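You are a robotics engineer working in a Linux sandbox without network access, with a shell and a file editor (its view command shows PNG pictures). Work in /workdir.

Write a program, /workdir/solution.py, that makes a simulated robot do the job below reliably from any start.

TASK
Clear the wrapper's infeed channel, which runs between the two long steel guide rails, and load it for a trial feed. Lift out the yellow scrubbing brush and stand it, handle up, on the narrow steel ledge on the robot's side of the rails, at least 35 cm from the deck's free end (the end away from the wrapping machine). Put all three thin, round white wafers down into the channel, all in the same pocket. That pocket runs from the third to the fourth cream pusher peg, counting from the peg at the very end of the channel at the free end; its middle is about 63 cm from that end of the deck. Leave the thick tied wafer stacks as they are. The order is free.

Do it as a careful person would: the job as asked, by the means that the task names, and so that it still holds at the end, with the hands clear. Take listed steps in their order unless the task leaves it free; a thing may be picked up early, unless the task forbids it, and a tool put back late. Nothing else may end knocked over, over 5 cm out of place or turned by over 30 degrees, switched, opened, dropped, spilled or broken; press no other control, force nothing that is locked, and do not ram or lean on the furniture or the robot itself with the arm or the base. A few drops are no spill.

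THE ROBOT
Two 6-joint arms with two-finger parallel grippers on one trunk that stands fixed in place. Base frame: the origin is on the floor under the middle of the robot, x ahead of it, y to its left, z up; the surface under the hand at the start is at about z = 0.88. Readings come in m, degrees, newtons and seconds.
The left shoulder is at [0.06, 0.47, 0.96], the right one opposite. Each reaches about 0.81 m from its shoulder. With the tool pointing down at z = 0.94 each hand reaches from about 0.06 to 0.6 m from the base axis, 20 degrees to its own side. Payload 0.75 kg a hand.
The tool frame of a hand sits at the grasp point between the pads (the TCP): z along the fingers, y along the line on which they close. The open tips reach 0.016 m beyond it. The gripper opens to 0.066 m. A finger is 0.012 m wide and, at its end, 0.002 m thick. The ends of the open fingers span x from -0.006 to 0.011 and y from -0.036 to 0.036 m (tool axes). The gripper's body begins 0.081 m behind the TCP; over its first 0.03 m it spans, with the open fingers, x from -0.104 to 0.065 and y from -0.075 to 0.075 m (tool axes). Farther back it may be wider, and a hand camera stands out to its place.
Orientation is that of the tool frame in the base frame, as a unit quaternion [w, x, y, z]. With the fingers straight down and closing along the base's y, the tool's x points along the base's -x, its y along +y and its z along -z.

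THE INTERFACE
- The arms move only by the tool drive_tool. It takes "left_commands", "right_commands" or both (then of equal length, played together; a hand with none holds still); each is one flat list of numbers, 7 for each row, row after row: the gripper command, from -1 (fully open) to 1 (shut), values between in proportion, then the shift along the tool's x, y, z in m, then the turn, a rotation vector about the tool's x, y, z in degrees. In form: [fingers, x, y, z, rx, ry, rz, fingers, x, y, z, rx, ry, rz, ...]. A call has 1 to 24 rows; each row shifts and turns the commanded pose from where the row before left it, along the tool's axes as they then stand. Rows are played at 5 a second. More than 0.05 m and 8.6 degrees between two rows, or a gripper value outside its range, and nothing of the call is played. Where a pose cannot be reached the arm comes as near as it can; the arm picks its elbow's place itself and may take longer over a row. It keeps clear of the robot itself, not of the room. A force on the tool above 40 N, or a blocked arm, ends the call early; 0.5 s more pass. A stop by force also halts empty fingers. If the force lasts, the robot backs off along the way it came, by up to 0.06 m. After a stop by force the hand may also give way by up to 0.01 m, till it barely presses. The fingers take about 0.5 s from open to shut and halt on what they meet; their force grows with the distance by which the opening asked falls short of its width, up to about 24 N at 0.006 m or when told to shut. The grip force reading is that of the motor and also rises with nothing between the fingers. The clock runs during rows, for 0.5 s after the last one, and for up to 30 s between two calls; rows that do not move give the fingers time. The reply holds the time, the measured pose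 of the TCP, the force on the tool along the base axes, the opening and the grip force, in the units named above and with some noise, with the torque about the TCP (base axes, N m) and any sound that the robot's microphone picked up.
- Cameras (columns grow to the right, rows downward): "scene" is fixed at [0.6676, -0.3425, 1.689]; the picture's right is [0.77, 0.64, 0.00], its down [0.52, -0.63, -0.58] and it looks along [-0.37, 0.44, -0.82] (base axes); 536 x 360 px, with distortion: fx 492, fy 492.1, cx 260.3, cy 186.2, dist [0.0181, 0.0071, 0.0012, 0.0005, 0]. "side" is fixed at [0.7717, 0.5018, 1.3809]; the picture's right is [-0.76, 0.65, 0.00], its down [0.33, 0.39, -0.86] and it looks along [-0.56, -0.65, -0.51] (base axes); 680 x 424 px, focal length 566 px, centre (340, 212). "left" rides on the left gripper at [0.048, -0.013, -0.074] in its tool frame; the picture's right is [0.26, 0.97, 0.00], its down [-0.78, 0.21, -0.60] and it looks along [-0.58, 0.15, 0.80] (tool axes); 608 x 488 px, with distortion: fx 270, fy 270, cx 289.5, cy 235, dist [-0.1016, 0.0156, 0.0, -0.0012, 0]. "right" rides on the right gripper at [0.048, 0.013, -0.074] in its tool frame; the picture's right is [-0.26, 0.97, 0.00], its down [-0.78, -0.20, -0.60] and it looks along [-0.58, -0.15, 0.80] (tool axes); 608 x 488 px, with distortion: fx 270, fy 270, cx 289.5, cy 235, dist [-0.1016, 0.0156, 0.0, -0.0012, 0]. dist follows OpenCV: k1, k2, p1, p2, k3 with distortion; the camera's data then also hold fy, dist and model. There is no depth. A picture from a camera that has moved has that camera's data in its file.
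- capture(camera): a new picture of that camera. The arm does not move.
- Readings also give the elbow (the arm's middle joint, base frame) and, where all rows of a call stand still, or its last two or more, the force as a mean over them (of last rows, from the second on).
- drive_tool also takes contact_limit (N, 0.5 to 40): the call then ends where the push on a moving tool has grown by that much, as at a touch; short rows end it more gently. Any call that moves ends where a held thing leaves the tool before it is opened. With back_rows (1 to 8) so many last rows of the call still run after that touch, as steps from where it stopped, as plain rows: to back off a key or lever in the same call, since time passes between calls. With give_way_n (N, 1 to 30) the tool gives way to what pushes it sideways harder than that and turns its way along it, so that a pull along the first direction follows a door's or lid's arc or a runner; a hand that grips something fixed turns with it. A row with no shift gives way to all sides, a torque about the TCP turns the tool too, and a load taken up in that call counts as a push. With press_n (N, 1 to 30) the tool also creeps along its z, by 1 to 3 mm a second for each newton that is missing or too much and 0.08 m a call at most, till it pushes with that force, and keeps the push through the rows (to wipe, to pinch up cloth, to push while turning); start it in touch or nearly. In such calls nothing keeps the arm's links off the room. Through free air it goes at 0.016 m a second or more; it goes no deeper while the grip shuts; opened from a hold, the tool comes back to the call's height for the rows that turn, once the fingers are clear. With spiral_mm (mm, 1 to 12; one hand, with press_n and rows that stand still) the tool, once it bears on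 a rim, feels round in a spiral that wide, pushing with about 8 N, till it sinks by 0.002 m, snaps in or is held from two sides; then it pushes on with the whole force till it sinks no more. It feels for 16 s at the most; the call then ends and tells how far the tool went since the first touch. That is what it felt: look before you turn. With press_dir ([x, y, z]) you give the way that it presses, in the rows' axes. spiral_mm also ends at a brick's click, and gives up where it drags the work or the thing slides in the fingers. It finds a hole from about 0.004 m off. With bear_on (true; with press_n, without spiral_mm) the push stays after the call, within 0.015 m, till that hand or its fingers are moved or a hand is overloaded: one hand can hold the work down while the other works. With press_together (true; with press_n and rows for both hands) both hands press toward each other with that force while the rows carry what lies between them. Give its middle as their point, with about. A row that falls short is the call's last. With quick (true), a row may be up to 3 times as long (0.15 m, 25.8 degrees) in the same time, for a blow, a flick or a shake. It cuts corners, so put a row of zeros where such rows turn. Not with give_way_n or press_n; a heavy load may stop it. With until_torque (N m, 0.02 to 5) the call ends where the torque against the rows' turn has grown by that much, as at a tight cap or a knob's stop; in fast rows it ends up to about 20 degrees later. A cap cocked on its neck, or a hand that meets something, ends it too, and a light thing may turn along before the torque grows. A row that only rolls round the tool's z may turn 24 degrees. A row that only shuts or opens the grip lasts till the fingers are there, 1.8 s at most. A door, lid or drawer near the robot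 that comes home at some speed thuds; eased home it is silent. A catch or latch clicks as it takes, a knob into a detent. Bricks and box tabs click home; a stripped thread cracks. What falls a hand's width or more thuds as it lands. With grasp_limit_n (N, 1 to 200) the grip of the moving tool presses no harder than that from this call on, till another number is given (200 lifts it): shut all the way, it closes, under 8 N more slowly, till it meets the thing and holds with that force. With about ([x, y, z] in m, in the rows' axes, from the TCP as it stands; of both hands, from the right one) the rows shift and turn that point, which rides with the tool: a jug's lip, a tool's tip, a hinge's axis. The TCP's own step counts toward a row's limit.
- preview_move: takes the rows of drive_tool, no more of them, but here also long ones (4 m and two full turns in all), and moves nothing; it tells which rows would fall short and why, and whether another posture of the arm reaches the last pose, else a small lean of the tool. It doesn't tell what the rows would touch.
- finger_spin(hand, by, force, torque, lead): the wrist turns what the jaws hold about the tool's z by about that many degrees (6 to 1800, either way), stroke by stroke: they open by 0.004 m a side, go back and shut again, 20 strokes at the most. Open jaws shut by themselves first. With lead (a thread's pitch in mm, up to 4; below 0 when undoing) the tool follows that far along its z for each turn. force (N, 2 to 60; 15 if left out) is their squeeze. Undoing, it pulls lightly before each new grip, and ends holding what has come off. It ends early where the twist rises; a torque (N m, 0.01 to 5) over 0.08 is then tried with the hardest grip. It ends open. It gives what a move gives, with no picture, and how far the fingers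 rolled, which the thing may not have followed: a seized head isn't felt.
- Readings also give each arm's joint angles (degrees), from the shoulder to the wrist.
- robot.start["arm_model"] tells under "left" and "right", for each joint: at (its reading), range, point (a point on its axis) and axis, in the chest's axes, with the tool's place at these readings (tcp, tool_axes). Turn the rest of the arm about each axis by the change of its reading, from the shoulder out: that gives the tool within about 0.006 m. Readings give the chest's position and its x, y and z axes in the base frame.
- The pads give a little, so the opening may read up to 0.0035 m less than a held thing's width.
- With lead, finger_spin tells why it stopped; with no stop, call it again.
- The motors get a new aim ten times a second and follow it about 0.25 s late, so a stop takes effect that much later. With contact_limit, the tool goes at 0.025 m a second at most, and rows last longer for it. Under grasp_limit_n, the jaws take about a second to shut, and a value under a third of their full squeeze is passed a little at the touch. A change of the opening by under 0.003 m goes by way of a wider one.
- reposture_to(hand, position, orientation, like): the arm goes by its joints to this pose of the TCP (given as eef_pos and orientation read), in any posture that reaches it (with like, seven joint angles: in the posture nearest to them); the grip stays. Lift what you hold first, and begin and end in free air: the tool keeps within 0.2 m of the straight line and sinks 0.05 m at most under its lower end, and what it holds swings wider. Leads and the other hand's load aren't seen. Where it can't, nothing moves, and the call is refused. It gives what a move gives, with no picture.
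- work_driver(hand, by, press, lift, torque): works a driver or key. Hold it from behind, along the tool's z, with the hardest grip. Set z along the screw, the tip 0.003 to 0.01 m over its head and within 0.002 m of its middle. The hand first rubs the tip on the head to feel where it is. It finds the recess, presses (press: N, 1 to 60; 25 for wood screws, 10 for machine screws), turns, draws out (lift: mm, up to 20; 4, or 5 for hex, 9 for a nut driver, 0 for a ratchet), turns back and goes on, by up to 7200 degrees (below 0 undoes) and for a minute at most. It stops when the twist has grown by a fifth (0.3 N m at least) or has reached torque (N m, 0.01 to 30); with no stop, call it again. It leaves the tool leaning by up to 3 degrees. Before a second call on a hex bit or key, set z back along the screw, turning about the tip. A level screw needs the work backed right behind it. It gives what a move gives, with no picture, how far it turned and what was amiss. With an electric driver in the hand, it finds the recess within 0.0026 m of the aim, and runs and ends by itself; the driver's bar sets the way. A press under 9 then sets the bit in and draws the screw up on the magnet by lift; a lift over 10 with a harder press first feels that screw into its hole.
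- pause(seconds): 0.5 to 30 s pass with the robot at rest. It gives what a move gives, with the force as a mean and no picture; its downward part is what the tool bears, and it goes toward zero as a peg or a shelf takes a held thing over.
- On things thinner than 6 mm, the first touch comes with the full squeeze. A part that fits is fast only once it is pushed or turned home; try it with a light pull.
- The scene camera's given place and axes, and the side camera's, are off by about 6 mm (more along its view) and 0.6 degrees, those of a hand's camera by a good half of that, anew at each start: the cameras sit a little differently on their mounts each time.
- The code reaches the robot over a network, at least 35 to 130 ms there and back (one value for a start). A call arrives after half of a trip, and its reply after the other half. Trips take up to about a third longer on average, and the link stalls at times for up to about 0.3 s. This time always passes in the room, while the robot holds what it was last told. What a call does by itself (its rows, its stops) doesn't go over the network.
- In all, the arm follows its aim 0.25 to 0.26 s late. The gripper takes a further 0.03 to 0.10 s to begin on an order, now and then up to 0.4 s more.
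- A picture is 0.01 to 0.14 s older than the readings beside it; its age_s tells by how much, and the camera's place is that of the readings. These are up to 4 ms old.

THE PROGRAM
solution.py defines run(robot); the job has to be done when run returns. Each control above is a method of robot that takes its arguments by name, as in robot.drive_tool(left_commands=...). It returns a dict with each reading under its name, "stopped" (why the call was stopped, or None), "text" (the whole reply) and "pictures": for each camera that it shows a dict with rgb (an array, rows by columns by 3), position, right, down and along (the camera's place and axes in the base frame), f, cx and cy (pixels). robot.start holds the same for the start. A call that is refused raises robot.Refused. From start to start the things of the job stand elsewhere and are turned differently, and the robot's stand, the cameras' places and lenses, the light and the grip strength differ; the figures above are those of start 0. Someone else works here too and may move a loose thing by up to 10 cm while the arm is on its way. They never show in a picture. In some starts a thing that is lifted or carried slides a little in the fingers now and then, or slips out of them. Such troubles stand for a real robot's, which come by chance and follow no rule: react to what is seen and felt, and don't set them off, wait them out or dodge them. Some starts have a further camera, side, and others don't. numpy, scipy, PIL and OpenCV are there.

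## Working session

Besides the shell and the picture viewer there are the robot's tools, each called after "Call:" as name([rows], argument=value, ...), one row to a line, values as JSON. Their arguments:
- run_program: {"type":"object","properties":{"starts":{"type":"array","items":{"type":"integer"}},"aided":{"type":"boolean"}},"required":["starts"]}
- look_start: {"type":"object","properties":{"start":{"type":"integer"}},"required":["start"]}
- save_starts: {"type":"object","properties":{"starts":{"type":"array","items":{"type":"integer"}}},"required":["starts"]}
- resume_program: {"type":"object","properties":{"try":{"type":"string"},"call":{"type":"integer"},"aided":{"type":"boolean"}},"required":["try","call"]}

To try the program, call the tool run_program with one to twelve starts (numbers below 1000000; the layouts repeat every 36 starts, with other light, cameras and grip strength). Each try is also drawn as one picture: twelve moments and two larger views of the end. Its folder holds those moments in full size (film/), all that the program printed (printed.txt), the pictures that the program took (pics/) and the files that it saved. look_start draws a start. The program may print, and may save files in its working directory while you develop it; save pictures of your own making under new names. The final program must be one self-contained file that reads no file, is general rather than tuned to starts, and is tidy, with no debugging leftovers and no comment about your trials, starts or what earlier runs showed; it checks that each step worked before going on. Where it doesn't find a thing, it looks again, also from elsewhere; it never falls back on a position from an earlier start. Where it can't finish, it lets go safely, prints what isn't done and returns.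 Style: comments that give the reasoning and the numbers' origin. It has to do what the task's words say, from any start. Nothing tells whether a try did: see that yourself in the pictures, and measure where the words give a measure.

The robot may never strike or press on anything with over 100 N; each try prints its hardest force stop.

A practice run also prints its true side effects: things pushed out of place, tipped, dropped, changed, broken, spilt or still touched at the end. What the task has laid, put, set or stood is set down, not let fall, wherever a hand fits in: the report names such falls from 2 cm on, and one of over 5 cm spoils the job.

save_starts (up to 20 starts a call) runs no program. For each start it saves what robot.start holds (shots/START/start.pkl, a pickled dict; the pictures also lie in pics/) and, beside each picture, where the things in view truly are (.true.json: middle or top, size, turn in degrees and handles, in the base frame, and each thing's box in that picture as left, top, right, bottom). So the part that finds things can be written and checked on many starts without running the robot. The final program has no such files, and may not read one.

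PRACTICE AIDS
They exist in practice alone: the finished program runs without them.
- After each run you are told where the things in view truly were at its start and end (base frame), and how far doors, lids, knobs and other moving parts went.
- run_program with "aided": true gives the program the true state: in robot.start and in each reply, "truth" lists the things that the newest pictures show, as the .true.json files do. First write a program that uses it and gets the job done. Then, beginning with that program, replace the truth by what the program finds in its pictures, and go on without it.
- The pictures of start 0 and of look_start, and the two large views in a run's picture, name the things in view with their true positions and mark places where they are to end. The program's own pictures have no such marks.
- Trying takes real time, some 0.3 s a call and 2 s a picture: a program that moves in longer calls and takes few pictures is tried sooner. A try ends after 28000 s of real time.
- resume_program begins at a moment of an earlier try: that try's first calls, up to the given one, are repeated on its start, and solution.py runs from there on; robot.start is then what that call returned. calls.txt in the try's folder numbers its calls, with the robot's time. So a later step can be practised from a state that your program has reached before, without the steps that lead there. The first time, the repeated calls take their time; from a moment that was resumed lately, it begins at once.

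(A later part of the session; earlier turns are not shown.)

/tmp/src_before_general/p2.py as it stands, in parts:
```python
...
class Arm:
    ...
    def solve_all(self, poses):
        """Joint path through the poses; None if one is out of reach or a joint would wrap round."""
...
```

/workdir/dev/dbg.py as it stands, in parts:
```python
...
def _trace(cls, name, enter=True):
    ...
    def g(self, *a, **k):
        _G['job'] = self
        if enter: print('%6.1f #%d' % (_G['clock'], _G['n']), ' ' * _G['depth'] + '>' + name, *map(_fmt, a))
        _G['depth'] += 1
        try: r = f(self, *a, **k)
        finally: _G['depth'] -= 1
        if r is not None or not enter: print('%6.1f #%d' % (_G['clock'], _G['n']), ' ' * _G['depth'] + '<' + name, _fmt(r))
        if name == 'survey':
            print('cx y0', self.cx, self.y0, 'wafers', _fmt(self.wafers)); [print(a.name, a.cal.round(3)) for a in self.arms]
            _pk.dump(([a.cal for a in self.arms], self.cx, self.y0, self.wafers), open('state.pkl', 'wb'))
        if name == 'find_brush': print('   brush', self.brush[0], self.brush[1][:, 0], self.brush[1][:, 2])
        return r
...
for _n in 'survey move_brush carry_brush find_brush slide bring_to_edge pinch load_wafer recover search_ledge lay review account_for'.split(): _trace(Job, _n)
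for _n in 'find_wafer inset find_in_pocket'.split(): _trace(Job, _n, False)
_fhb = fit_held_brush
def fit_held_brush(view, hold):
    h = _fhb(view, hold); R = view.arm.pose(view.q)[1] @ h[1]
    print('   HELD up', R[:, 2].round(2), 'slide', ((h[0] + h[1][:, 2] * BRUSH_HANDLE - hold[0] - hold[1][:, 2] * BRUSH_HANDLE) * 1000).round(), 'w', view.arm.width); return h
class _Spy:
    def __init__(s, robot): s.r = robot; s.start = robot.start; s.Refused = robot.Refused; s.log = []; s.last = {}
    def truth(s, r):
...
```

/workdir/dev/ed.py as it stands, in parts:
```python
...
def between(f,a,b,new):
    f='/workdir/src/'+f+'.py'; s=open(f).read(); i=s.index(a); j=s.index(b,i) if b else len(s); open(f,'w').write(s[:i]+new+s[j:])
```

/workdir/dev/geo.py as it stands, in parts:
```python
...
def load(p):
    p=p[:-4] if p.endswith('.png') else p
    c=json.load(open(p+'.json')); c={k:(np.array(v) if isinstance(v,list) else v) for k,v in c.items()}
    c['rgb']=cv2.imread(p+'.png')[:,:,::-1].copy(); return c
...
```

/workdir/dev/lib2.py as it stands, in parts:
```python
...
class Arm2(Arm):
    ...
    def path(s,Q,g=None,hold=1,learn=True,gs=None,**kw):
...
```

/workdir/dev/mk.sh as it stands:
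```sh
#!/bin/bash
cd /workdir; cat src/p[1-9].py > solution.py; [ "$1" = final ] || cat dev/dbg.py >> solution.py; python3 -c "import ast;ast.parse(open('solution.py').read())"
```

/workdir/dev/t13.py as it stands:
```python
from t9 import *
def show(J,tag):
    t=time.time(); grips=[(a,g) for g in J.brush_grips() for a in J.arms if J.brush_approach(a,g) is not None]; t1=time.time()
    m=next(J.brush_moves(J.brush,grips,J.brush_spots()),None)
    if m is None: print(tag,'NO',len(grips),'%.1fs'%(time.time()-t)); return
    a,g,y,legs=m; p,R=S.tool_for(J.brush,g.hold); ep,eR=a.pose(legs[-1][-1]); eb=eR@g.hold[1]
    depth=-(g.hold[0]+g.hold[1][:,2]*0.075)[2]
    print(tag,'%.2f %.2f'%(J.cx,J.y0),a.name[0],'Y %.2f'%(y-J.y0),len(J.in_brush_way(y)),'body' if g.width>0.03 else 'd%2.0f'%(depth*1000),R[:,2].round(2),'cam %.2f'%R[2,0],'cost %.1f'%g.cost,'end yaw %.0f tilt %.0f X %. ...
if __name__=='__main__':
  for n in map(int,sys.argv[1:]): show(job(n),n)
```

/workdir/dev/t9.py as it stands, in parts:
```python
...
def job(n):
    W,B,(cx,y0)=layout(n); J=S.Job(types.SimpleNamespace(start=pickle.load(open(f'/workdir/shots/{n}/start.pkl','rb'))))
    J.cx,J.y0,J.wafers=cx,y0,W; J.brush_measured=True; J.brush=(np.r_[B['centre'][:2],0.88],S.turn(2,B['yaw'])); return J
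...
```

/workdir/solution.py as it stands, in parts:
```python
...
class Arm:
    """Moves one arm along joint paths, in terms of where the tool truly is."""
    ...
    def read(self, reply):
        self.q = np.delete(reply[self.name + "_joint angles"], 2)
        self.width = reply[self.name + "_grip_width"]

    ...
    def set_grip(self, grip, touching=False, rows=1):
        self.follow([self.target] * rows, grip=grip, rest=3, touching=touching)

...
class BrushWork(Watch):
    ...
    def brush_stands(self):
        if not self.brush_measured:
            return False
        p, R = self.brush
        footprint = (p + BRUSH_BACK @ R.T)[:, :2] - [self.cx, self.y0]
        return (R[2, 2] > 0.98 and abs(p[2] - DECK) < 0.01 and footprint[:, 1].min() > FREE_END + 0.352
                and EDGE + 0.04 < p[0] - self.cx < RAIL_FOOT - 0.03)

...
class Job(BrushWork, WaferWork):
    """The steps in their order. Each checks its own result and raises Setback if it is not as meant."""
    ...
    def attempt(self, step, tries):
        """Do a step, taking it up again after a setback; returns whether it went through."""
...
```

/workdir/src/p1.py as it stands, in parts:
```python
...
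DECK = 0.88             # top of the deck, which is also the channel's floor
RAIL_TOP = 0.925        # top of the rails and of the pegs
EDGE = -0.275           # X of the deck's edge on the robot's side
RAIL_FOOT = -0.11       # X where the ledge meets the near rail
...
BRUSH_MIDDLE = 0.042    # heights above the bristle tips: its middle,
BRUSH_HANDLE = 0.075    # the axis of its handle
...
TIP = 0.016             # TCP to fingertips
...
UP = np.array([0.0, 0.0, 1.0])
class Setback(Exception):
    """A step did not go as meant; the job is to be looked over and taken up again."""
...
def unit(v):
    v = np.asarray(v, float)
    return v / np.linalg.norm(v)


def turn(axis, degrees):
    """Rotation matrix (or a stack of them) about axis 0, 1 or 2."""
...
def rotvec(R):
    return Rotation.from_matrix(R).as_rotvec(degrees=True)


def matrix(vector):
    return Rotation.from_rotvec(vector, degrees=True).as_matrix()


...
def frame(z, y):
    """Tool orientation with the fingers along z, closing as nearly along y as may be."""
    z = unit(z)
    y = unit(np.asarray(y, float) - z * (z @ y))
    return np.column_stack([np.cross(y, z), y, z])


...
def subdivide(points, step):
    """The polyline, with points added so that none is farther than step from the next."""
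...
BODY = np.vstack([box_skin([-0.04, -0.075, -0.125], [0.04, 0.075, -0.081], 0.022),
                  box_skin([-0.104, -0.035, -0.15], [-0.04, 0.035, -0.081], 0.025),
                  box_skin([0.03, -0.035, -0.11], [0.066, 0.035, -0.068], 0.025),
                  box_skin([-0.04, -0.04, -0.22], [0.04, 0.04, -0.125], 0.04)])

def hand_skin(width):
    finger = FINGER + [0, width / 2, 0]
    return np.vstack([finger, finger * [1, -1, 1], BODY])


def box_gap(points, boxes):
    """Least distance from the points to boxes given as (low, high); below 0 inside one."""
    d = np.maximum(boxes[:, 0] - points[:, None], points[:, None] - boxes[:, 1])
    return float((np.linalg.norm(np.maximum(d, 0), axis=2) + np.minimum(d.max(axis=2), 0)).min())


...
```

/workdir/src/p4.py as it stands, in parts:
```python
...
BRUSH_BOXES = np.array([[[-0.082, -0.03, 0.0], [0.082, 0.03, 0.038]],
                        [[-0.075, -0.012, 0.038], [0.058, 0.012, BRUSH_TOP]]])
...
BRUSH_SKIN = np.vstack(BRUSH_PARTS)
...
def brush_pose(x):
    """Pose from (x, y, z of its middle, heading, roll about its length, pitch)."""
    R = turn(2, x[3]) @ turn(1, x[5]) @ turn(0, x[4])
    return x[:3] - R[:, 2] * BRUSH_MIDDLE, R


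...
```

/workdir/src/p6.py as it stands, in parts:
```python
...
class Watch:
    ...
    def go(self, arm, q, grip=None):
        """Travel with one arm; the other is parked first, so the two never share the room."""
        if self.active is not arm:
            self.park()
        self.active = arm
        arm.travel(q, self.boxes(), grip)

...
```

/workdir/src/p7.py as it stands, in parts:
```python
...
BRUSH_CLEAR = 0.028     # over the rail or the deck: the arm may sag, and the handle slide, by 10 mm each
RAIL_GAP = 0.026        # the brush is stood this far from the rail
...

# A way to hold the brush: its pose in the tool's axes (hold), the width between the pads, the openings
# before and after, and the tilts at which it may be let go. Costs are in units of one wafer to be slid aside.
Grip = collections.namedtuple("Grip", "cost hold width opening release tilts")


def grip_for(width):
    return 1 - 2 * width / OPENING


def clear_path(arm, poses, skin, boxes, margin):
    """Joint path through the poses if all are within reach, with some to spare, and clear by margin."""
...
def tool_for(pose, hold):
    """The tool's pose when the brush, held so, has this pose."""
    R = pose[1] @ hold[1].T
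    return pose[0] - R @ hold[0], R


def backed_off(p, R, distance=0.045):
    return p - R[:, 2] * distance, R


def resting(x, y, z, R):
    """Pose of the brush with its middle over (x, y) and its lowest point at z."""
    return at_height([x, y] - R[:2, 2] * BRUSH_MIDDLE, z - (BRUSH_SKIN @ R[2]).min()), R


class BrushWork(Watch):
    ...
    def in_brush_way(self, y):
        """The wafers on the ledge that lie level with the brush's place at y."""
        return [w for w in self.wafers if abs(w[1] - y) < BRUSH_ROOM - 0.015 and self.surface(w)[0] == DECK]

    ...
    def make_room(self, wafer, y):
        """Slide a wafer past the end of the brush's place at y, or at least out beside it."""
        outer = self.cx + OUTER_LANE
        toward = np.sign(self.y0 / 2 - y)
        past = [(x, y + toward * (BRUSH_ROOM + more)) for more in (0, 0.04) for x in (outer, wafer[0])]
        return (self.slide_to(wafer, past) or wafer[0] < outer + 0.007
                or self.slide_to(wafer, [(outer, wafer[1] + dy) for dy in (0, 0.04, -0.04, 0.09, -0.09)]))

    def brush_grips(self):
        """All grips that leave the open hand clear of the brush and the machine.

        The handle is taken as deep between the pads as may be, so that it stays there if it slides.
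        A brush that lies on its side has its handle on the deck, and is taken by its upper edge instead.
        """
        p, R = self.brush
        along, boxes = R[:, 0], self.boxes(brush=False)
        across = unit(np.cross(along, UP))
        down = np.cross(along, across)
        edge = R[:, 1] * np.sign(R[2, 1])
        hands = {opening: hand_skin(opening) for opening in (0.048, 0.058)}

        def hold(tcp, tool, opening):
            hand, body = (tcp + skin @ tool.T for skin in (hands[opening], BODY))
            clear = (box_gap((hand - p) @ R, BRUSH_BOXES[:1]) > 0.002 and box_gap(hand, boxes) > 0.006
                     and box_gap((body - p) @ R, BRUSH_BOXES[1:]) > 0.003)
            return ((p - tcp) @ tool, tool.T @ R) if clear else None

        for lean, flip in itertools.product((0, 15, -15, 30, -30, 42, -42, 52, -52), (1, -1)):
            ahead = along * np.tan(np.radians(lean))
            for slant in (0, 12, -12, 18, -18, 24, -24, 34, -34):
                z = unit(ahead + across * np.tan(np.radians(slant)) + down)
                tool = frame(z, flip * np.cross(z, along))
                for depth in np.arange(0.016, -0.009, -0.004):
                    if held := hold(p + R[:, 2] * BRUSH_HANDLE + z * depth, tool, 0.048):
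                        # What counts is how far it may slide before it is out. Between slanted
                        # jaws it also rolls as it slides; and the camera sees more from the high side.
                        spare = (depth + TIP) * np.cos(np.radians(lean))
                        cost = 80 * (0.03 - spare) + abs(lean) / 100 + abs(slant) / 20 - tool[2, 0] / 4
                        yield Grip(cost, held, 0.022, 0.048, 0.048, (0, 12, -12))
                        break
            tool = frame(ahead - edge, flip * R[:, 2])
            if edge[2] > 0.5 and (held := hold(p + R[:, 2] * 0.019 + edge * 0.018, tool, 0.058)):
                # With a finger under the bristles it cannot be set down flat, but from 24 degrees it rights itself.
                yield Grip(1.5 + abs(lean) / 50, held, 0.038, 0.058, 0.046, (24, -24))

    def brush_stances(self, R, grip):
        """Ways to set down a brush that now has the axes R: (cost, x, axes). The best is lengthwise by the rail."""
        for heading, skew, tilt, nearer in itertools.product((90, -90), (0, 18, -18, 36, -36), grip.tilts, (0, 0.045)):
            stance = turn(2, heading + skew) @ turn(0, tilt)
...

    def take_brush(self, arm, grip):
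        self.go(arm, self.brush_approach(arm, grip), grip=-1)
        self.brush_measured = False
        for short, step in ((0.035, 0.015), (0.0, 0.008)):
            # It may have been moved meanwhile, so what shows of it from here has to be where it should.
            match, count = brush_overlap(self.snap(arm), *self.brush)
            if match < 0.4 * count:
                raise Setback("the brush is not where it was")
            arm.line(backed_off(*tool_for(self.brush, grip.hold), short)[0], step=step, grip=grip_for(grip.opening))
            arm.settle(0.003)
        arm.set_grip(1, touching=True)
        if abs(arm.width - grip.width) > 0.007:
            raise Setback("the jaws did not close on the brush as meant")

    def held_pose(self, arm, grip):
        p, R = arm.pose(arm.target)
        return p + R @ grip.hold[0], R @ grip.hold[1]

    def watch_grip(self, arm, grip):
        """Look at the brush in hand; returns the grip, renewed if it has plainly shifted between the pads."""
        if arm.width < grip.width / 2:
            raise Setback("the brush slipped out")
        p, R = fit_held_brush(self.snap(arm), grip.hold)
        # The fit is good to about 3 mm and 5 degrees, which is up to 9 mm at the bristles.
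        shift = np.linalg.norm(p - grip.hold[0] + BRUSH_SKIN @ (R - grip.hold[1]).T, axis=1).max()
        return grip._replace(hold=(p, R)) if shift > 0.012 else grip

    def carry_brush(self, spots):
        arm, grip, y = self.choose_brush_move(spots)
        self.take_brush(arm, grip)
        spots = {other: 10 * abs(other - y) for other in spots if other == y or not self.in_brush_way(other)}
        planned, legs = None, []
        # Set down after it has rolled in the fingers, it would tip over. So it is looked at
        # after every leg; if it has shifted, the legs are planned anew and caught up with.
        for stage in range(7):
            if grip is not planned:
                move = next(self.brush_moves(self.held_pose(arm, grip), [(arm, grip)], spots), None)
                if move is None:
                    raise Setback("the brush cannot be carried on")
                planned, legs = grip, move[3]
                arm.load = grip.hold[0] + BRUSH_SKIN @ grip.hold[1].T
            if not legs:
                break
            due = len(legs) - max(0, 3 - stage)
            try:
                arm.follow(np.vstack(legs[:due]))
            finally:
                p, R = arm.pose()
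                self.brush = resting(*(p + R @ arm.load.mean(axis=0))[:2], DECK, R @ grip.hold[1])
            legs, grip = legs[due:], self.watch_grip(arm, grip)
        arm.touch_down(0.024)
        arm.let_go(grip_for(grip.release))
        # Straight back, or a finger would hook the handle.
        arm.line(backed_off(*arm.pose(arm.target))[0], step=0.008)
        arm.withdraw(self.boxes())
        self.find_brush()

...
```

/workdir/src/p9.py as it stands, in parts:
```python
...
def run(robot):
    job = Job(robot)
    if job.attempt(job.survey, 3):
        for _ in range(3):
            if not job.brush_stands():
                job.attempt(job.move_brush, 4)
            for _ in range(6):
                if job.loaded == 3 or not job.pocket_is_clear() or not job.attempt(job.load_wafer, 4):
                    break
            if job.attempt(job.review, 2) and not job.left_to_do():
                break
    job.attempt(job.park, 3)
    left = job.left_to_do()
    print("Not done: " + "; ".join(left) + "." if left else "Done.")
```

```bash
cd /workdir; python3 - <<'E'
import sys; sys.path.insert(0,'dev'); from ed import *
sub('p7','''            tool = frame(ahead - edge, flip * R[:, 2])
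            if edge[2] > 0.5 and (held := hold(p + R[:, 2] * 0.019 + edge * 0.018, tool, 0.058)):
''','''            if edge[2] > 0.5 and (held := hold(p + R[:, 2] * 0.019 + edge * 0.018,
                                               frame(ahead - edge, flip * R[:, 2]), 0.058)):
''')
sub('p7','cost = 80 * (0.03 - spare)','cost = 150 * (0.03 - spare)')
E
cd dev; cat > t19.py <<'E'
from t13 import *
def pose(J,X,y,z,yaw,roll): return S.brush_pose(np.array([J.cx+X,y,z,yaw,roll,0]))
for n in map(int,sys.argv[1:]):
    J=job(n); J.wafers=[]; y=J.brush[0][1]; s=np.sign(y); y2=J.y0+(0.27 if y>-0.05 else -0.17)
    for tag,a in dict(chan_far=(0.013,y,0.924,90,59),chan_near=(-0.013,y,0.924,90,-59),rail=(-0.075,y,0.967,90,0),railside=(-0.07,y,0.951,90,106),
        lie_far=(-0.16,y,0.906,90,106),lie_near=(-0.19,y,0.906,90,-106),lie_far2=(-0.16,y2,0.906,90,106),lie_near2=(-0.19,y2,0.906,90,-106),lean=(-0.125,y,0.94,90,-50)).items():
        J.brush=pose(J,*a); show(J,'%d %-9s'%(n,tag))
E
python3 t19.py 0 5 34 | cut -c1-150
```

```text
0 chan_far  NO 0 0.2s
0 chan_near NO 0 0.2s
0 rail      0.55 0.03 l Y 0.27 0 d16 [-0.   -0.5  -0.87] cam 0.50 cost 0.5 end yaw 90 tilt 0 X -0.166 [3, 6, 16, 2] 80 0.2+0.3s
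0 railside  NO 4 0.6s
0 lie_far   0.55 0.03 l Y 0.17 0 body [-0.27 -0.26 -0.93] cam -0.25 cost 1.8 end yaw 90 tilt 24 X -0.227 [3, 14, 10, 2] 6 0.1+0.1s
0 lie_near  0.55 0.03 l Y 0.23 0 body [ 0.28 -0.   -0.96] cam -0.00 cost 1.5 end yaw -90 tilt 24 X -0.227 [3, 2, 33, 2] 16 0.1+0.7s
0 lie_far2  0.55 0.03 l Y 0.23 0 body [-0.28  0.   -0.96] cam -0.00 cost 1.5 end yaw 90 tilt 24 X -0.227 [3, 8, 8, 2] 10 0.1+0.2s
0 lie_near2 0.55 0.03 l Y 0.23 0 body [ 0.28 -0.   -0.96] cam -0.00 cost 1.5 end yaw -90 tilt 24 X -0.227 [3, 16, 16, 2] 16 0.1+0.7s
0 lean      0.55 0.03 l Y 0.27 0 d 8 [ 0.21 -0.   -0.98] cam -0.00 cost 1.5 end yaw 90 tilt 0 X -0.166 [5, 3, 18, 2] 88 0.2+0.3s
5 chan_far  NO 0 0.2s
5 chan_near NO 0 0.3s
5 rail      0.65 -0.17 r Y -0.17 0 d16 [ 0.    0.67 -0.74] cam 0.67 cost 1.2 end yaw 90 tilt 0 X -0.166 [3, 6, 11, 2] 41 0.2+0.1s
5 railside  NO 1 0.2s
5 lie_far   0.65 -0.17 r Y 0.31 0 body [-0.27  0.26 -0.93] cam -0.25 cost 1.8 end yaw 90 tilt 24 X -0.227 [3, 14, 17, 2] 4 0.1+0.1s
5 lie_near  NO 13 6.5s
5 lie_far2  0.65 -0.17 r Y -0.17 0 body [-0.27 -0.26 -0.93] cam 0.25 cost 1.8 end yaw 90 tilt 24 X -0.227 [3, 14, 1, 2] 10 0.1+0.2s
5 lie_near2 NO 16 8.2s
5 lean      0.65 -0.17 r Y -0.17 0 d12 [ 0.56 -0.   -0.83] cam -0.00 cost 2.0 end yaw 90 tilt 0 X -0.166 [5, 5, 12, 2] 68 0.2+0.3s
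34 chan_far  NO 0 0.3s
34 chan_near NO 0 0.3s
34 rail      0.70 0.28 l Y 0.27 0 d12 [ 0.18 -0.49 -0.85] cam 0.48 cost 1.6 end yaw 90 tilt 0 X -0.166 [3, 6, 16, 2] 38 0.2+0.2s
34 railside  NO 0 0.1s
34 lie_far   0.70 0.28 l Y 0.27 0 body [-0.27 -0.26 -0.93] cam 0.25 cost 1.8 end yaw 90 tilt 24 X -0.227 [3, 3, 21, 2] 4 0.1+0.2s
34 lie_near  0.70 0.28 l Y 0.15 0 body [ 0.27 -0.26 -0.93] cam 0.25 cost 1.8 end yaw -90 tilt 24 X -0.227 [3, 31, 9, 2] 15 0.1+4.3s
34 lie_far2  0.70 0.28 l Y 0.35 0 body [-0.28  0.   -0.96] cam 0.00 cost 1.5 end yaw 90 tilt 24 X -0.227 [3, 3, 15, 2] 6 0.1+0.4s
34 lie_near2 0.70 0.28 l Y 0.15 0 body [ 0.27 -0.26 -0.93] cam 0.25 cost 1.8 end yaw -90 tilt 24 X -0.227 [3, 31, 7, 2] 16 0.1+3.6s
34 lean      0.70 0.28 l Y 0.27 0 d12 [ 0.56 -0.   -0.83] cam -0.00 cost 2.0 end yaw 90 tilt 0 X -0.166 [5, 5, 17, 2] 74 0.2+0.3s
```

```bash
cd /workdir; python3 - <<'E'
import sys; sys.path.insert(0,'dev'); from ed import *
sub('p7','''# A way to hold the brush: its pose in the tool's axes (hold), the width between the pads, the openings
# before and after, and the tilts at which it may be let go. Costs are in units of one wafer to be slid aside.
Grip = collections.namedtuple("Grip", "cost hold width opening release tilts")
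''','''HANDLE_WIDTH, BODY_WIDTH = 0.022, 0.038     # between the pads: across the handle; from bristle tips to back

# A way to hold the brush: the tool's pose, the brush's pose in the tool's axes (hold), the width between
# the pads and the opening beforehand. Costs are in units of one wafer that has to be slid aside.
Grip = collections.namedtuple("Grip", "cost tool hold width opening")
''')
sub('p7','''def backed_off(''','''def brush_for(tool, hold):
    return tool[0] + tool[1] @ hold[0], tool[1] @ hold[1]


def release_width(grip):
    """A finger that lies under the bristles has only 4 mm to open into."""
    return 0.048 if grip.width == HANDLE_WIDTH else BODY_WIDTH + 0.008


def backed_off(''')
between('p7','    def brush_grips(self):','    def take_brush','''    def brush_grips(self):
        """All grips that leave the open hand clear of the brush and the machine.

        The handle is taken as deep between the pads as may be, so that it stays there if it slides.
        A brush that lies on its side has its handle on the deck, and is taken by its upper edge instead.
        """
        p, R = self.brush
        along, boxes = R[:, 0], self.boxes(brush=False)
        across = unit(np.cross(along, UP))
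        down = np.cross(along, across)
        edge = R[:, 1] * np.copysign(1, R[2, 1])

        def clear(tcp, tool, opening, margin):
            hand, body = (tcp + skin @ tool.T for skin in (hand_skin(opening), BODY))
            return (box_gap((hand - p) @ R, BRUSH_BOXES[:1]) > 0.002 and box_gap(hand, boxes) > margin
                    and box_gap((body - p) @ R, BRUSH_BOXES[1:]) > 0.003)

        for lean, flip in itertools.product((0, 15, -15, 30, -30, 42, -42, 52, -52), (1, -1)):
            ahead = along * np.tan(np.radians(lean))
            for slant in (0, 12, -12, 18, -18, 24, -24, 34, -34):
                z = unit(ahead + across * np.tan(np.radians(slant)) + down)
                tool = frame(z, flip * np.cross(z, along))
                # 13 mm are left free on each side of the handle; only 7 where it leans on a rail.
                for (opening, margin), depth in itertools.product(((0.048, 0.006), (0.036, 0.002)),
                                                                  np.arange(0.016, -0.011, -0.004)):
                    tcp = p + R[:, 2] * BRUSH_HANDLE + z * depth
                    if clear(tcp, tool, opening, margin):
                        # What counts is how far it may slide before it is out. Between slanted
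                        # jaws it also rolls as it slides; and the camera sees more from the high side.
                        spare = (depth + TIP) * np.cos(np.radians(lean))
                        cost = (150 * (0.078 - spare - opening) + abs(lean) / 100 + abs(slant) / 20 - tool[2, 0] / 4)
                        yield Grip(cost, (tcp, tool), ((p - tcp) @ tool, tool.T @ R), HANDLE_WIDTH, opening)
                        break
            # The closing jaws turn the brush square to themselves, so they may start a little askew.
            for askew in (0, 15, -15) if edge[2] > 0.5 else ():
                square, offset = frame(ahead - edge, flip * R[:, 2]), R[:, 2] * BODY_WIDTH / 2 + edge * 0.018
                tcp, tool = p + offset, matrix(along * askew) @ square
                if clear(tcp, tool, 0.058, 0.006):
                    yield Grip(1.5 + abs(lean) / 50 + abs(askew) / 15, (tcp, tool),
                               (-offset @ square, square.T @ R), BODY_WIDTH, 0.058)

    def brush_stances(self, grip):
        """Ways to set the brush down: (cost, x, axes). The best is upright, lengthwise and near the rail."""
        R = grip.tool[1] @ grip.hold[1]
        # Held by the handle and pressed down at over 20 degrees, it would roll over. With a finger
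        # under its bristles it cannot be set down flat, but from 24 degrees it rights itself.
        tilts = (0, 12, -12) if grip.width == HANDLE_WIDTH else (24, -24)
        stances = [((skew / 12) ** 2 + abs(tilt) / 5, turn(2, heading + skew) @ turn(0, tilt))
                   for heading, skew, tilt in itertools.product((90, -90), (0, 18, -18, 36, -36), tilts)]
        if grip.width == BODY_WIDTH:
            # It is righted most easily with its handle away from the robot, so it may be laid like that first.
            laid = [turn(2, swing) @ R for swing in range(-150, 181, 30)]
            stances += [(25 - 10 * stance[0, 2], stance) for stance in laid if stance[0, 2] > R[0, 2] + 0.5]
        for (cost, stance), nearer in itertools.product(stances, (0, 0.045)):
            x = self.cx + RAIL_FOOT - RAIL_GAP - ((BRUSH_SKIN - UP * BRUSH_MIDDLE) @ stance[0]).max() - nearer
            if x > self.cx + EDGE + 0.055:
                yield cost + np.linalg.norm(rotvec(stance @ R.T)) / 45 + 60 * nearer, x, stance

    def plan_legs(self, arm, grip, x, y, stance):
        """Joint paths that take the brush up, across to the ledge, along it, and nearly down; or None."""
        boxes = self.boxes(brush=False)
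        end = tool_for(resting(x, y, DECK, stance), grip.hold)
        if not clear_path(arm, [end, backed_off(*end)], hand_skin(release_width(grip)), boxes, 0.003):
            return None
        p, R = brush_for(grip.tool, grip.hold)
        middle, lowest = (p + R[:, 2] * BRUSH_MIDDLE)[:2], (p + BRUSH_SKIN @ R.T)[:, 2].min()
        swing = rotvec(stance @ R.T)
        scale = np.array([1, 1, 1.4, 0.003 * np.linalg.norm(swing) + 1e-6])    # 6 degrees count as 18 mm
        for floor, early in itertools.product((DECK, RAIL_TOP), (1, 0.5, 0)):
            # Each key is x and y of the brush's middle, its lowest z, and the share of its turn.
            keys = np.array([[*middle, lowest, 0], [*middle, max(lowest + 0.001, floor + BRUSH_CLEAR), 0],
                             [x, middle[1], floor + BRUSH_CLEAR, early],
                             [x, y, DECK + BRUSH_CLEAR, 1], [x, y, DECK + 0.014, 1]])
            legs = [[resting(*key[:3], matrix(swing * key[3]) @ R) for key in subdivide(pair * scale, 0.018)[1:] / scale]
                    for pair in np.stack([keys[:-1], keys[1:]], 1)]
            tools = [tool_for(pose, grip.hold) for leg in legs for pose in leg]
            path = arm.solve_all([grip.tool] + tools) and clear_path(arm, tools, hand_skin(grip.width), boxes, 0.003)
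            if path and all(box_gap(bp + BRUSH_SKIN @ bR.T, boxes) > 0.008 for leg in legs[1:] for bp, bR in leg):
                return np.split(np.array(path), np.cumsum([len(leg) for leg in legs[:-1]]))
        return None

    def brush_moves(self, grips, spots):
        """The feasible moves, cheapest first, with one of the grips (arm, Grip) to one of the spots."""
        options = [(grip.cost + cost + spots[y], arm, grip, x, y, stance)
                   for arm, grip in grips for cost, x, stance in self.brush_stances(grip) for y in spots]
        for _, arm, grip, x, y, stance in sorted(options, key=lambda option: option[0]):
            if y in spots and (legs := self.plan_legs(arm, grip, x, y, stance)):
                yield arm, grip, y, legs

    def brush_approach(self, arm, grip):
        """Joints from which to look at the brush and come straight to this grip; or None."""
        p, R = grip.tool
        path = clear_path(arm, [(p - R[:, 2] * 0.06 + UP * 0.02, R), (p, R)],
                          hand_skin(grip.opening), self.boxes(brush=False), 0.002)
        return path and path[0]

    def choose_brush_move(self, spots):
        """The arm, the grip and the spot; wafers that are in the way there are slid aside."""
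        grips = [(arm, grip) for grip in self.brush_grips() for arm in self.arms
                 if self.brush_approach(arm, grip) is not None]
        for arm, grip, y, _ in self.brush_moves(grips, spots):
            if all(self.make_room(wafer, y) for wafer in self.in_brush_way(y)):
                return arm, grip, y
            del spots[y]
        raise Setback("the brush is out of reach")

''')
sub('p7','backed_off(*tool_for(self.brush, grip.hold), short)[0]','backed_off(*grip.tool, short)[0]')
between('p7','    def held_pose','    def watch_grip','')
sub('p7','grip._replace(hold=(p, R))','grip._replace(tool=arm.pose(arm.target), hold=(p, R))')
sub('p7','self.brush_moves(self.held_pose(arm, grip), [(arm, grip)], spots)','self.brush_moves([(arm, grip)], spots)')
sub('p7','grip_for(grip.release)','grip_for(release_width(grip))')
sub('p7','''                p, R = arm.pose()
                self.brush = resting(*(p + R @ arm.load.mean(axis=0))[:2], DECK, R @ grip.hold[1])
''','''                self.brush = brush_for(arm.pose(), grip.hold)
''')
sub('p1','''def hand_skin(width):''','''@functools.lru_cache(maxsize=32)
def hand_skin(width):''')
E
cd dev; sed -i 's/J.brush_moves(J.brush,grips/J.brush_moves(grips/; s/p,R=S.tool_for(J.brush,g.hold)/p,R=g.tool/' t13.py; (python3 t19.py 0 5 > /tmp/a.txt &  python3 t19.py 34 29 >/tmp/b.txt; wait; cat /tmp/a.txt /tmp/b.txt) | cut -c1-150
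```

```text
0 chan_far  NO 0 0.5s
0 chan_near 0.55 0.03 l Y 0.27 0 d-4 [-0.   -0.67 -0.74] cam 0.67 cost 5.2 end yaw 90 tilt 12 X -0.165 [6, 12, 16, 2] 10 0.5+0.5s
0 rail      0.55 0.03 l Y 0.27 0 d16 [-0.   -0.5  -0.87] cam 0.50 cost 0.5 end yaw 90 tilt 0 X -0.166 [3, 6, 16, 2] 80 0.2+0.3s
0 railside  NO 12 1.6s
0 lie_far   0.55 0.03 l Y 0.17 0 body [-0.27 -0.26 -0.93] cam -0.25 cost 1.8 end yaw 90 tilt 24 X -0.227 [3, 14, 10, 2] 20 0.2+0.3s
0 lie_near  0.55 0.03 l Y 0.23 0 d-8 [ 0.31 -0.   -0.95] cam 0.00 cost 6.0 end yaw -90 tilt 0 X -0.166 [3, 31, 14, 2] 46 0.3+0.2s
0 lie_far2  0.55 0.03 l Y 0.23 0 body [-0.28  0.   -0.96] cam -0.00 cost 1.5 end yaw 90 tilt 24 X -0.227 [3, 8, 8, 2] 26 0.2+0.4s
0 lie_near2 0.55 0.03 l Y 0.23 0 d-8 [ 0.31 -0.   -0.95] cam 0.00 cost 6.0 end yaw -90 tilt 0 X -0.166 [3, 16, 16, 2] 44 0.3+0.2s
0 lean      0.55 0.03 l Y 0.27 0 d 8 [ 0.21 -0.   -0.98] cam 0.00 cost 1.5 end yaw 90 tilt 0 X -0.166 [5, 3, 18, 2] 102 0.3+0.3s
5 chan_far  NO 0 0.5s
5 chan_near 0.65 -0.17 r Y -0.17 0 d-4 [ 0.    0.79 -0.62] cam -0.79 cost 5.9 end yaw 90 tilt 12 X -0.165 [6, 12, 11, 2] 3 0.6+0.5s
5 rail      0.65 -0.17 r Y -0.17 0 d16 [ 0.    0.67 -0.74] cam 0.67 cost 1.2 end yaw 90 tilt 0 X -0.166 [3, 6, 11, 2] 41 0.2+0.1s
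5 railside  NO 6 0.9s
5 lie_far   0.65 -0.17 r Y 0.31 0 body [-0.27  0.26 -0.93] cam -0.25 cost 1.8 end yaw 90 tilt 24 X -0.227 [3, 14, 17, 2] 13 0.2+0.2s
5 lie_near  0.65 -0.17 r Y -0.17 0 d-8 [ 0.31 -0.   -0.95] cam 0.00 cost 6.0 end yaw -108 tilt 0 X -0.190 [3, 29, 10, 2] 36 0.2+0.4s
5 lie_far2  0.65 -0.17 r Y -0.17 0 body [-0.27 -0.26 -0.93] cam 0.25 cost 1.8 end yaw 90 tilt 24 X -0.227 [3, 14, 1, 2] 26 0.2+0.2s
5 lie_near2 0.65 -0.17 r Y -0.17 0 d-8 [ 0.31 -0.   -0.95] cam 0.00 cost 6.0 end yaw -108 tilt 0 X -0.190 [3, 29, 1, 2] 48 0.3+0.5s
5 lean      0.65 -0.17 r Y -0.17 0 d12 [ 0.56 -0.   -0.83] cam 0.00 cost 2.0 end yaw 90 tilt 0 X -0.166 [5, 5, 12, 2] 74 0.3+0.3s
34 chan_far  NO 0 0.5s
34 chan_near NO 0 0.5s
34 rail      0.70 0.28 l Y 0.27 0 d12 [ 0.18 -0.49 -0.85] cam 0.48 cost 1.6 end yaw 90 tilt 0 X -0.166 [3, 6, 16, 2] 38 0.2+0.2s
34 railside  NO 1 0.4s
34 lie_far   0.70 0.28 l Y 0.27 0 body [-0.27 -0.26 -0.93] cam 0.25 cost 1.8 end yaw 90 tilt 24 X -0.227 [3, 3, 21, 2] 15 0.2+0.4s
34 lie_near  0.70 0.28 l Y 0.13 0 d-8 [ 0.31 -0.   -0.95] cam 0.00 cost 6.0 end yaw -90 tilt 0 X -0.166 [3, 31, 8, 2] 42 0.2+0.9s
34 lie_far2  0.70 0.28 l Y 0.35 0 body [-0.28  0.   -0.96] cam 0.00 cost 1.5 end yaw 90 tilt 24 X -0.227 [3, 3, 15, 2] 22 0.2+0.6s
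34 lie_near2 0.70 0.28 l Y 0.13 0 d-8 [ 0.31 -0.   -0.95] cam 0.00 cost 6.0 end yaw -90 tilt 0 X -0.166 [3, 16, 17, 2] 48 0.3+0.9s
34 lean      0.70 0.28 l Y 0.27 0 d12 [ 0.56 -0.   -0.83] cam 0.00 cost 2.0 end yaw 90 tilt 0 X -0.166 [5, 5, 17, 2] 78 0.3+0.3s
29 chan_far  0.55 -0.17 r Y 0.37 0 d-8 [ 0.18  0.49 -0.85] cam -0.48 cost 4.5 end yaw 90 tilt 0 X -0.166 [6, 10, 24, 2] 19 0.6+0.2s
29 chan_near 0.55 -0.17 r Y -0.17 0 d-8 [ 0.    0.26 -0.97] cam 0.26 cost 3.4 end yaw 72 tilt 0 X -0.190 [6, 15, 10, 2] 23 0.6+0.2s
29 rail      0.55 -0.17 r Y -0.17 0 d16 [ 0.  0. -1.] cam 0.00 cost -0.3 end yaw 90 tilt 0 X -0.166 [3, 6, 10, 2] 90 0.3+0.3s
29 railside  0.55 -0.17 r Y 0.33 0 body [-0.27  0.26 -0.93] cam -0.25 cost 1.8 end yaw 90 tilt 24 X -0.227 [3, 16, 20, 2] 20 0.2+0.3s
29 lie_far   0.55 -0.17 r Y 0.33 0 body [-0.27  0.26 -0.93] cam -0.25 cost 1.8 end yaw 90 tilt 24 X -0.227 [3, 14, 20, 2] 21 0.2+0.3s
29 lie_near  0.55 -0.17 r Y -0.15 0 d-8 [ 0.31 -0.   -0.95] cam 0.00 cost 6.0 end yaw -108 tilt 0 X -0.190 [3, 29, 8, 2] 40 0.2+0.5s
29 lie_far2  0.55 -0.17 r Y 0.33 0 body [-0.27  0.26 -0.93] cam -0.25 cost 1.8 end yaw 90 tilt 24 X -0.227 [3, 8, 29, 2] 26 0.2+0.3s
29 lie_near2 0.55 -0.17 r Y -0.15 0 d-8 [ 0.31 -0.   -0.95] cam 0.00 cost 6.0 end yaw -108 tilt 0 X -0.190 [3, 29, 2, 2] 44 0.3+0.5s
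29 lean      0.55 -0.17 r Y -0.17 0 d 8 [ 0.21 -0.   -0.98] cam 0.00 cost 1.5 end yaw 90 tilt 0 X -0.166 [5, 5, 11, 2] 100 0.3+0.3s
```

```bash
cd /workdir; cat > dev/drop.py <<'E'
import random as _rd
_follow = Arm.follow; _D = dict(n=0)
def _dfollow(self, path, **k):
    if self.load is not None and self.width > 0.012 and not k:
        _D['n'] += 1
        if _D['n'] == 2:
            cut = _rd.Random(int(self.q[0] * 1000) + SEED).randint(1, len(path) - 2); print('   INJECT at', cut, 'of', len(path), self.pose(path[cut])[0])
            _follow(self, path[:cut], rest=0)
            try: _follow(self, path[cut:cut + 1], grip=grip_for(0.026), rest=2, touching=True); self.set_grip(1, touching=True)
            except Setback as s: print(s)
            raise Setback('injected drop')
    return _follow(self, path, **k)
Arm.follow = _dfollow
E
cat > dev/brushonly.sh <<'E'
#!/bin/bash
cd /workdir; dev/mk.sh; python3 - "$@" <<'P'
import sys
s=open('solution.py').read()
a="""            if not job.brush_stands():
                job.attempt(job.move_brush, 4)
"""
assert a in s
s=s.replace(a,"""            job.attempt(job.move_brush, 3)
            return
""")
if sys.argv[1:]: s+='SEED=%s\n'%sys.argv[2]+open('dev/%s.py'%sys.argv[1]).read()
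open('solution.py','w').write(s)
P
E
python3 - <<'E'
s=open('/workdir/dev/dbg.py').read()
s=s.replace("for _n in 'find_wafer inset find_in_pocket'.split(): _trace(Job, _n, False)","""for _n in 'find_wafer inset find_in_pocket'.split(): _trace(Job, _n, False)
_bm = Job.brush_moves
def _bmoves(self, grips, spots):
    for m in _bm(self, grips, spots):
        a, g, y, legs = m; ep, eR = brush_for(a.pose(legs[-1][-1]), g.hold)
        print('   MOVE', a.name, 'w', g.width, 'op', g.opening, 'd%.0f' % (-1000 * (g.hold[0] + g.hold[1][:, 2] * 0.075)[2]), g.tool[1][:, 2].round(2), '->', ep.round(3), 'x', eR[:, 0].round(2), 'up', eR[:, 2].round(2), [len(l) for l in legs]); yield m
Job.brush_moves = _bmoves""")
s=s.replace("print('   brush', self.brush[0], self.brush[1][:, 0], self.brush[1][:, 2])","print('   brush X %.3f' % ((self.brush[0] + self.brush[1][:, 2] * 0.042)[0] - self.cx), (self.brush[0] + self.brush[1][:, 2] * 0.042).round(3), self.brush[1][:, 0].round(2), self.brush[1][:, 2].round(2))")
open('/workdir/dev/dbg.py','w').write(s)
E
cat > dev/bs.sh <<'E'
#!/bin/bash
for d in /workdir/runs/$1_*; do echo "== ${d##*/} $(grep -E '^end' $d/printed.txt | cut -c1-24)"; python3 - $d <<'P'
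import sys,re
last=None
for l in open(sys.argv[1]+'/printed.txt'):
    l=l.rstrip()
    if 'TRUE brush' in l: last=l.strip()
    elif re.search('INJECT|Setback|MOVE|Error|STOP|File',l): print(l[:150])
    elif '   brush X' in l: print(l[:100],'|',last[11:])
P
done
E
chmod +x dev/bs.sh; dev/brushonly.sh drop 1
```

```text
(no output)
```

Call:
run_program(starts=[0,1,3,6,12,15,17,25], aided=true)

```text
start 0: the program ran to its end; ended at 196 s after 111 calls; force stops 0; side effects: none; picture: runs/020_start0/film.png
truly, at the start (base frame, m): scrubbing brush middle [0.55, 0.022, 0.922], turned 90.0 degrees; rear ledge top [0.355, 0.32, 0.88], turned 90.0 degrees; single sago wafer middle [0.395, 0.118, 0.882], turned -166.0 degrees; tail feed pocket top [0.55, 0.027, 0.88], turned 90.0 degrees; single sago wafer middle [0.355, -0.089, 0.882], turned 59.0 degrees; single sago wafer middle [0.303, -0.206, 0.882], turned -84.0 degrees; wafer crumb middle [0.452, 0.162, 0.926], turned 95.0 degrees; chain pusher middle [0.55, -0.08, 0.882], slid to -0.0 (shut -0.104, open 0.004); chain pusher middle [0.55, -0.295, 0.882], slid to -0.0 (shut -0.104, open 0.004); chain pusher middle [0.55, 0.135, 0.882], slid to -0.0 (shut -0.104, open 0.004); chain carrier middle [0.546, -0.08, 0.794], slid to 0.0 (shut -0.46, open 1.653); chain pusher middle [0.55, 0.35, 0.882], slid to -0.0 (shut -0.104, open 0.004); chain carrier middle [0.546, 0.253, 0.794], slid to 0.0 (shut -0.793, open 1.32)
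truly, at the end (base frame, m): scrubbing brush middle [0.386, 0.296, 0.922], turned 90.0 degrees; rear ledge top [0.355, 0.32, 0.88], turned 90.0 degrees; single sago wafer middle [0.395, 0.118, 0.882], turned -166.0 degrees; tail feed pocket top [0.55, 0.027, 0.88], turned 90.0 degrees; single sago wafer middle [0.355, -0.089, 0.882], turned 59.0 degrees; single sago wafer middle [0.303, -0.206, 0.882], turned -84.0 degrees; fanned tied wafer stack middle [0.55, 0.404, 0.916], turned 90.0 degrees; chain pusher middle [0.55, 0.35, 0.882], slid to -0.0 (shut -0.104, open 0.004); sliding guide rail middle [0.623, 0.387, 0.903], slid to 0.0 (shut 0.0, open 0.03); chain carrier middle [0.546, 0.35, 0.794], slid to 0.0 (shut -0.89, open 1.223); chain pusher middle [0.55, 0.135, 0.882], slid to -0.0 (shut -0.104, open 0.004); chain pusher middle [0.55, 0.565, 0.882], slid to -0.0 (shut -0.104, open 0.004); chain carrier middle [0.546, 0.253, 0.794], slid to 0.0 (shut -0.793, open 1.32); long tied wafer stack middle [0.55, 0.617, 0.916], turned 90.0 degrees; chain carrier middle [0.546, 0.135, 0.794], slid to 0.0 (shut -0.675, open 1.438); medium tied wafer stack middle [0.35, 0.7, 0.917], turned 90.0 degrees
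truly, parts that move: chain pusher slides from -104 (shut) to 4 (open) mm: -0 at the start, -0 to -0 on the way, -0 at the end; chain carrier slides from -460 (shut) to 1653 (open) mm: 0 at the start, 0 to 0 on the way, 0 at the end; chain carrier slides from -793 (shut) to 1320 (open) mm: 0 at the start, 0 to 0 on the way, 0 at the end; sliding guide rail slides from 0 (shut) to 30 (open) mm: 0 at the start, 0 to 0 on the way, 0 at the end; chain pusher slides from -95 (shut) to 13 (open) mm: -0 at the start, -0 to -0 on the way, -0 at the end; chain carrier slides from -890 (shut) to 1223 (open) mm: 0 at the start, 0 to 0 on the way, 0 at the end; tail clamp knob turns from 0 (shut) to 180 (open) degrees: 0 at the start, 0 to 0 on the way, 0 at the end; chain carrier slides from -363 (shut) to 1749 (open) mm: 0 at the start, 0 to 0 on the way, 0 at the end
 0.] w 0.0205
        TRUE brush [0.383 0.299 0.93 ] tilt 5 yaw 90.0
        TRUE brush [0.383 0.298 0.926] tilt 4 yaw 90.0
        TRUE brush [0.384 0.296 0.923] tilt 3 yaw 90.0
        TRUE brush [0.385 0.296 0.922] tilt 1 yaw 90.0
        TRUE brush [0.386 0.296 0.922] tilt 0 yaw 90.0
 188.8 #105   >find_brush
   brush X -0.162 [0.388 0.3   0.922] [-0.  1.  0.] [0. 0. 1.]
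end 196 s, 111 calls                                                                                                                                                                                                                                                                                                                                                                                                                                                                                                                                                                                                                                                                                                                                                                                                                                                                                                                                                                                                                                                                                                                                                                                                                                                                                                                                                                                                                                                                                                                                                                                                                                                                                                                                                                                                                                                                                                                                                                                                                                                                                                                                                                                    .

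start 1: the program ran to its end; ended at 173 s after 99 calls; force stops 0; side effects: none; picture: runs/020_start1/film.png
truly, at the start (base frame, m): scrubbing brush middle [0.6, 0.072, 0.922], turned 90.0 degrees; rear ledge top [0.405, 0.37, 0.88], turned 90.0 degrees; single sago wafer middle [0.397, 0.223, 0.882], turned -77.0 degrees; single sago wafer middle [0.407, 0.009, 0.882], turned -118.0 degrees; single sago wafer middle [0.364, -0.153, 0.882], turned 24.0 degrees; medium tied wafer stack middle [0.4, 0.75, 0.917], turned 90.0 degrees; long tied wafer stack middle [0.4, 0.9, 0.917], turned 90.0 degrees; chain pusher middle [0.6, -0.03, 0.882], slid to -0.0 (shut -0.104, open 0.004); chain pusher middle [0.6, -0.245, 0.882], slid to -0.0 (shut -0.104, open 0.004); long tied wafer stack middle [0.6, 0.667, 0.916], turned 90.0 degrees; chain pusher middle [0.6, 0.615, 0.882], slid to -0.0 (shut -0.104, open 0.004); chain carrier middle [0.596, -0.127, 0.794], slid to 0.0 (shut -0.363, open 1.749)
truly, at the end (base frame, m): scrubbing brush middle [0.437, 0.359, 0.922], turned 91.0 degrees; rear ledge top [0.405, 0.37, 0.88], turned 90.0 degrees; single sago wafer middle [0.397, 0.223, 0.882], turned -77.0 degrees; tail feed pocket top [0.6, 0.077, 0.88], turned 90.0 degrees; single sago wafer middle [0.407, 0.009, 0.882], turned -118.0 degrees; single sago wafer middle [0.364, -0.153, 0.882], turned 24.0 degrees; fanned tied wafer stack middle [0.6, 0.454, 0.916], turned 90.0 degrees; chain pusher middle [0.6, 0.4, 0.882], slid to -0.0 (shut -0.104, open 0.004); sliding guide rail middle [0.673, 0.437, 0.903], slid to 0.0 (shut 0.0, open 0.03); chain pusher middle [0.6, 0.615, 0.882], slid to -0.0 (shut -0.104, open 0.004); chain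 carrier middle [0.596, 0.4, 0.794], slid to 0.0 (shut -0.89, open 1.223); long tied wafer stack middle [0.6, 0.667, 0.916], turned 90.0 degrees; chain pusher middle [0.6, 0.185, 0.882], slid to -0.0 (shut -0.104, open 0.004); chain carrier middle [0.596, 0.303, 0.794], slid to 0.0 (shut -0.793, open 1.32); medium tied wafer stack middle [0.4, 0.75, 0.917], turned 90.0 degrees; chain carrier middle [0.596, 0.185, 0.794], slid to 0.0 (shut -0.675, open 1.438)
truly, parts that move: chain pusher slides from -104 (shut) to 4 (open) mm: -0 at the start, -0 to -0 on the way, -0 at the end; chain carrier slides from -363 (shut) to 1749 (open) mm: 0 at the start, 0 to 0 on the way, 0 at the end; chain pusher slides from -95 (shut) to 13 (open) mm: -0 at the start, -0 to -0 on the way, -0 at the end; sliding guide rail slides from 0 (shut) to 30 (open) mm: 0 at the start, 0 to 0 on the way, 0 at the end; chain carrier slides from -890 (shut) to 1223 (open) mm: 0 at the start, 0 to 0 on the way, 0 at the end; chain carrier slides from -793 (shut) to 1320 (open) mm: 0 at the start, 0 to 0 on the way, 0 at the end; chain carrier slides from -578 (shut) to 1534 (open) mm: 0 at the start, 0 to 0 on the way, 0 at the end; chain carrier slides from -460 (shut) to 1653 (open) mm: 0 at the start, 0 to 0 on the way, 0 at the end
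 yaw 92.0
        TRUE brush [0.435 0.361 0.931] tilt 2 yaw 92.0
        TRUE brush [0.435 0.36  0.927] tilt 2 yaw 92.0
        TRUE brush [0.435 0.36  0.924] tilt 2 yaw 92.0
        TRUE brush [0.436 0.359 0.922] tilt 1 yaw 92.0
        TRUE brush [0.437 0.359 0.922] tilt 0 yaw 91.0
 164.8 #93   >find_brush
   brush X -0.162 [0.441 0.362 0.922] [-0.02  1.    0.  ] [0. 0. 1.]
end 172 s, 99 calls                                                                                                                                                                                                                                                                                                                                                                                                                                                                                                                                                                                                                                                                                                                                                                                                                                                                                                                                                                                                                                                                                                                                                                                                                                                                                                                                                                                                                                                                                                                                                                                                                                                                                                                                                                                                                                                                                                                                                                                                                                                                                  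                                                                                                  .

start 3: the program ran to its end; ended at 174 s after 104 calls; force stops 0; side effects: none; picture: runs/020_start3/film.png
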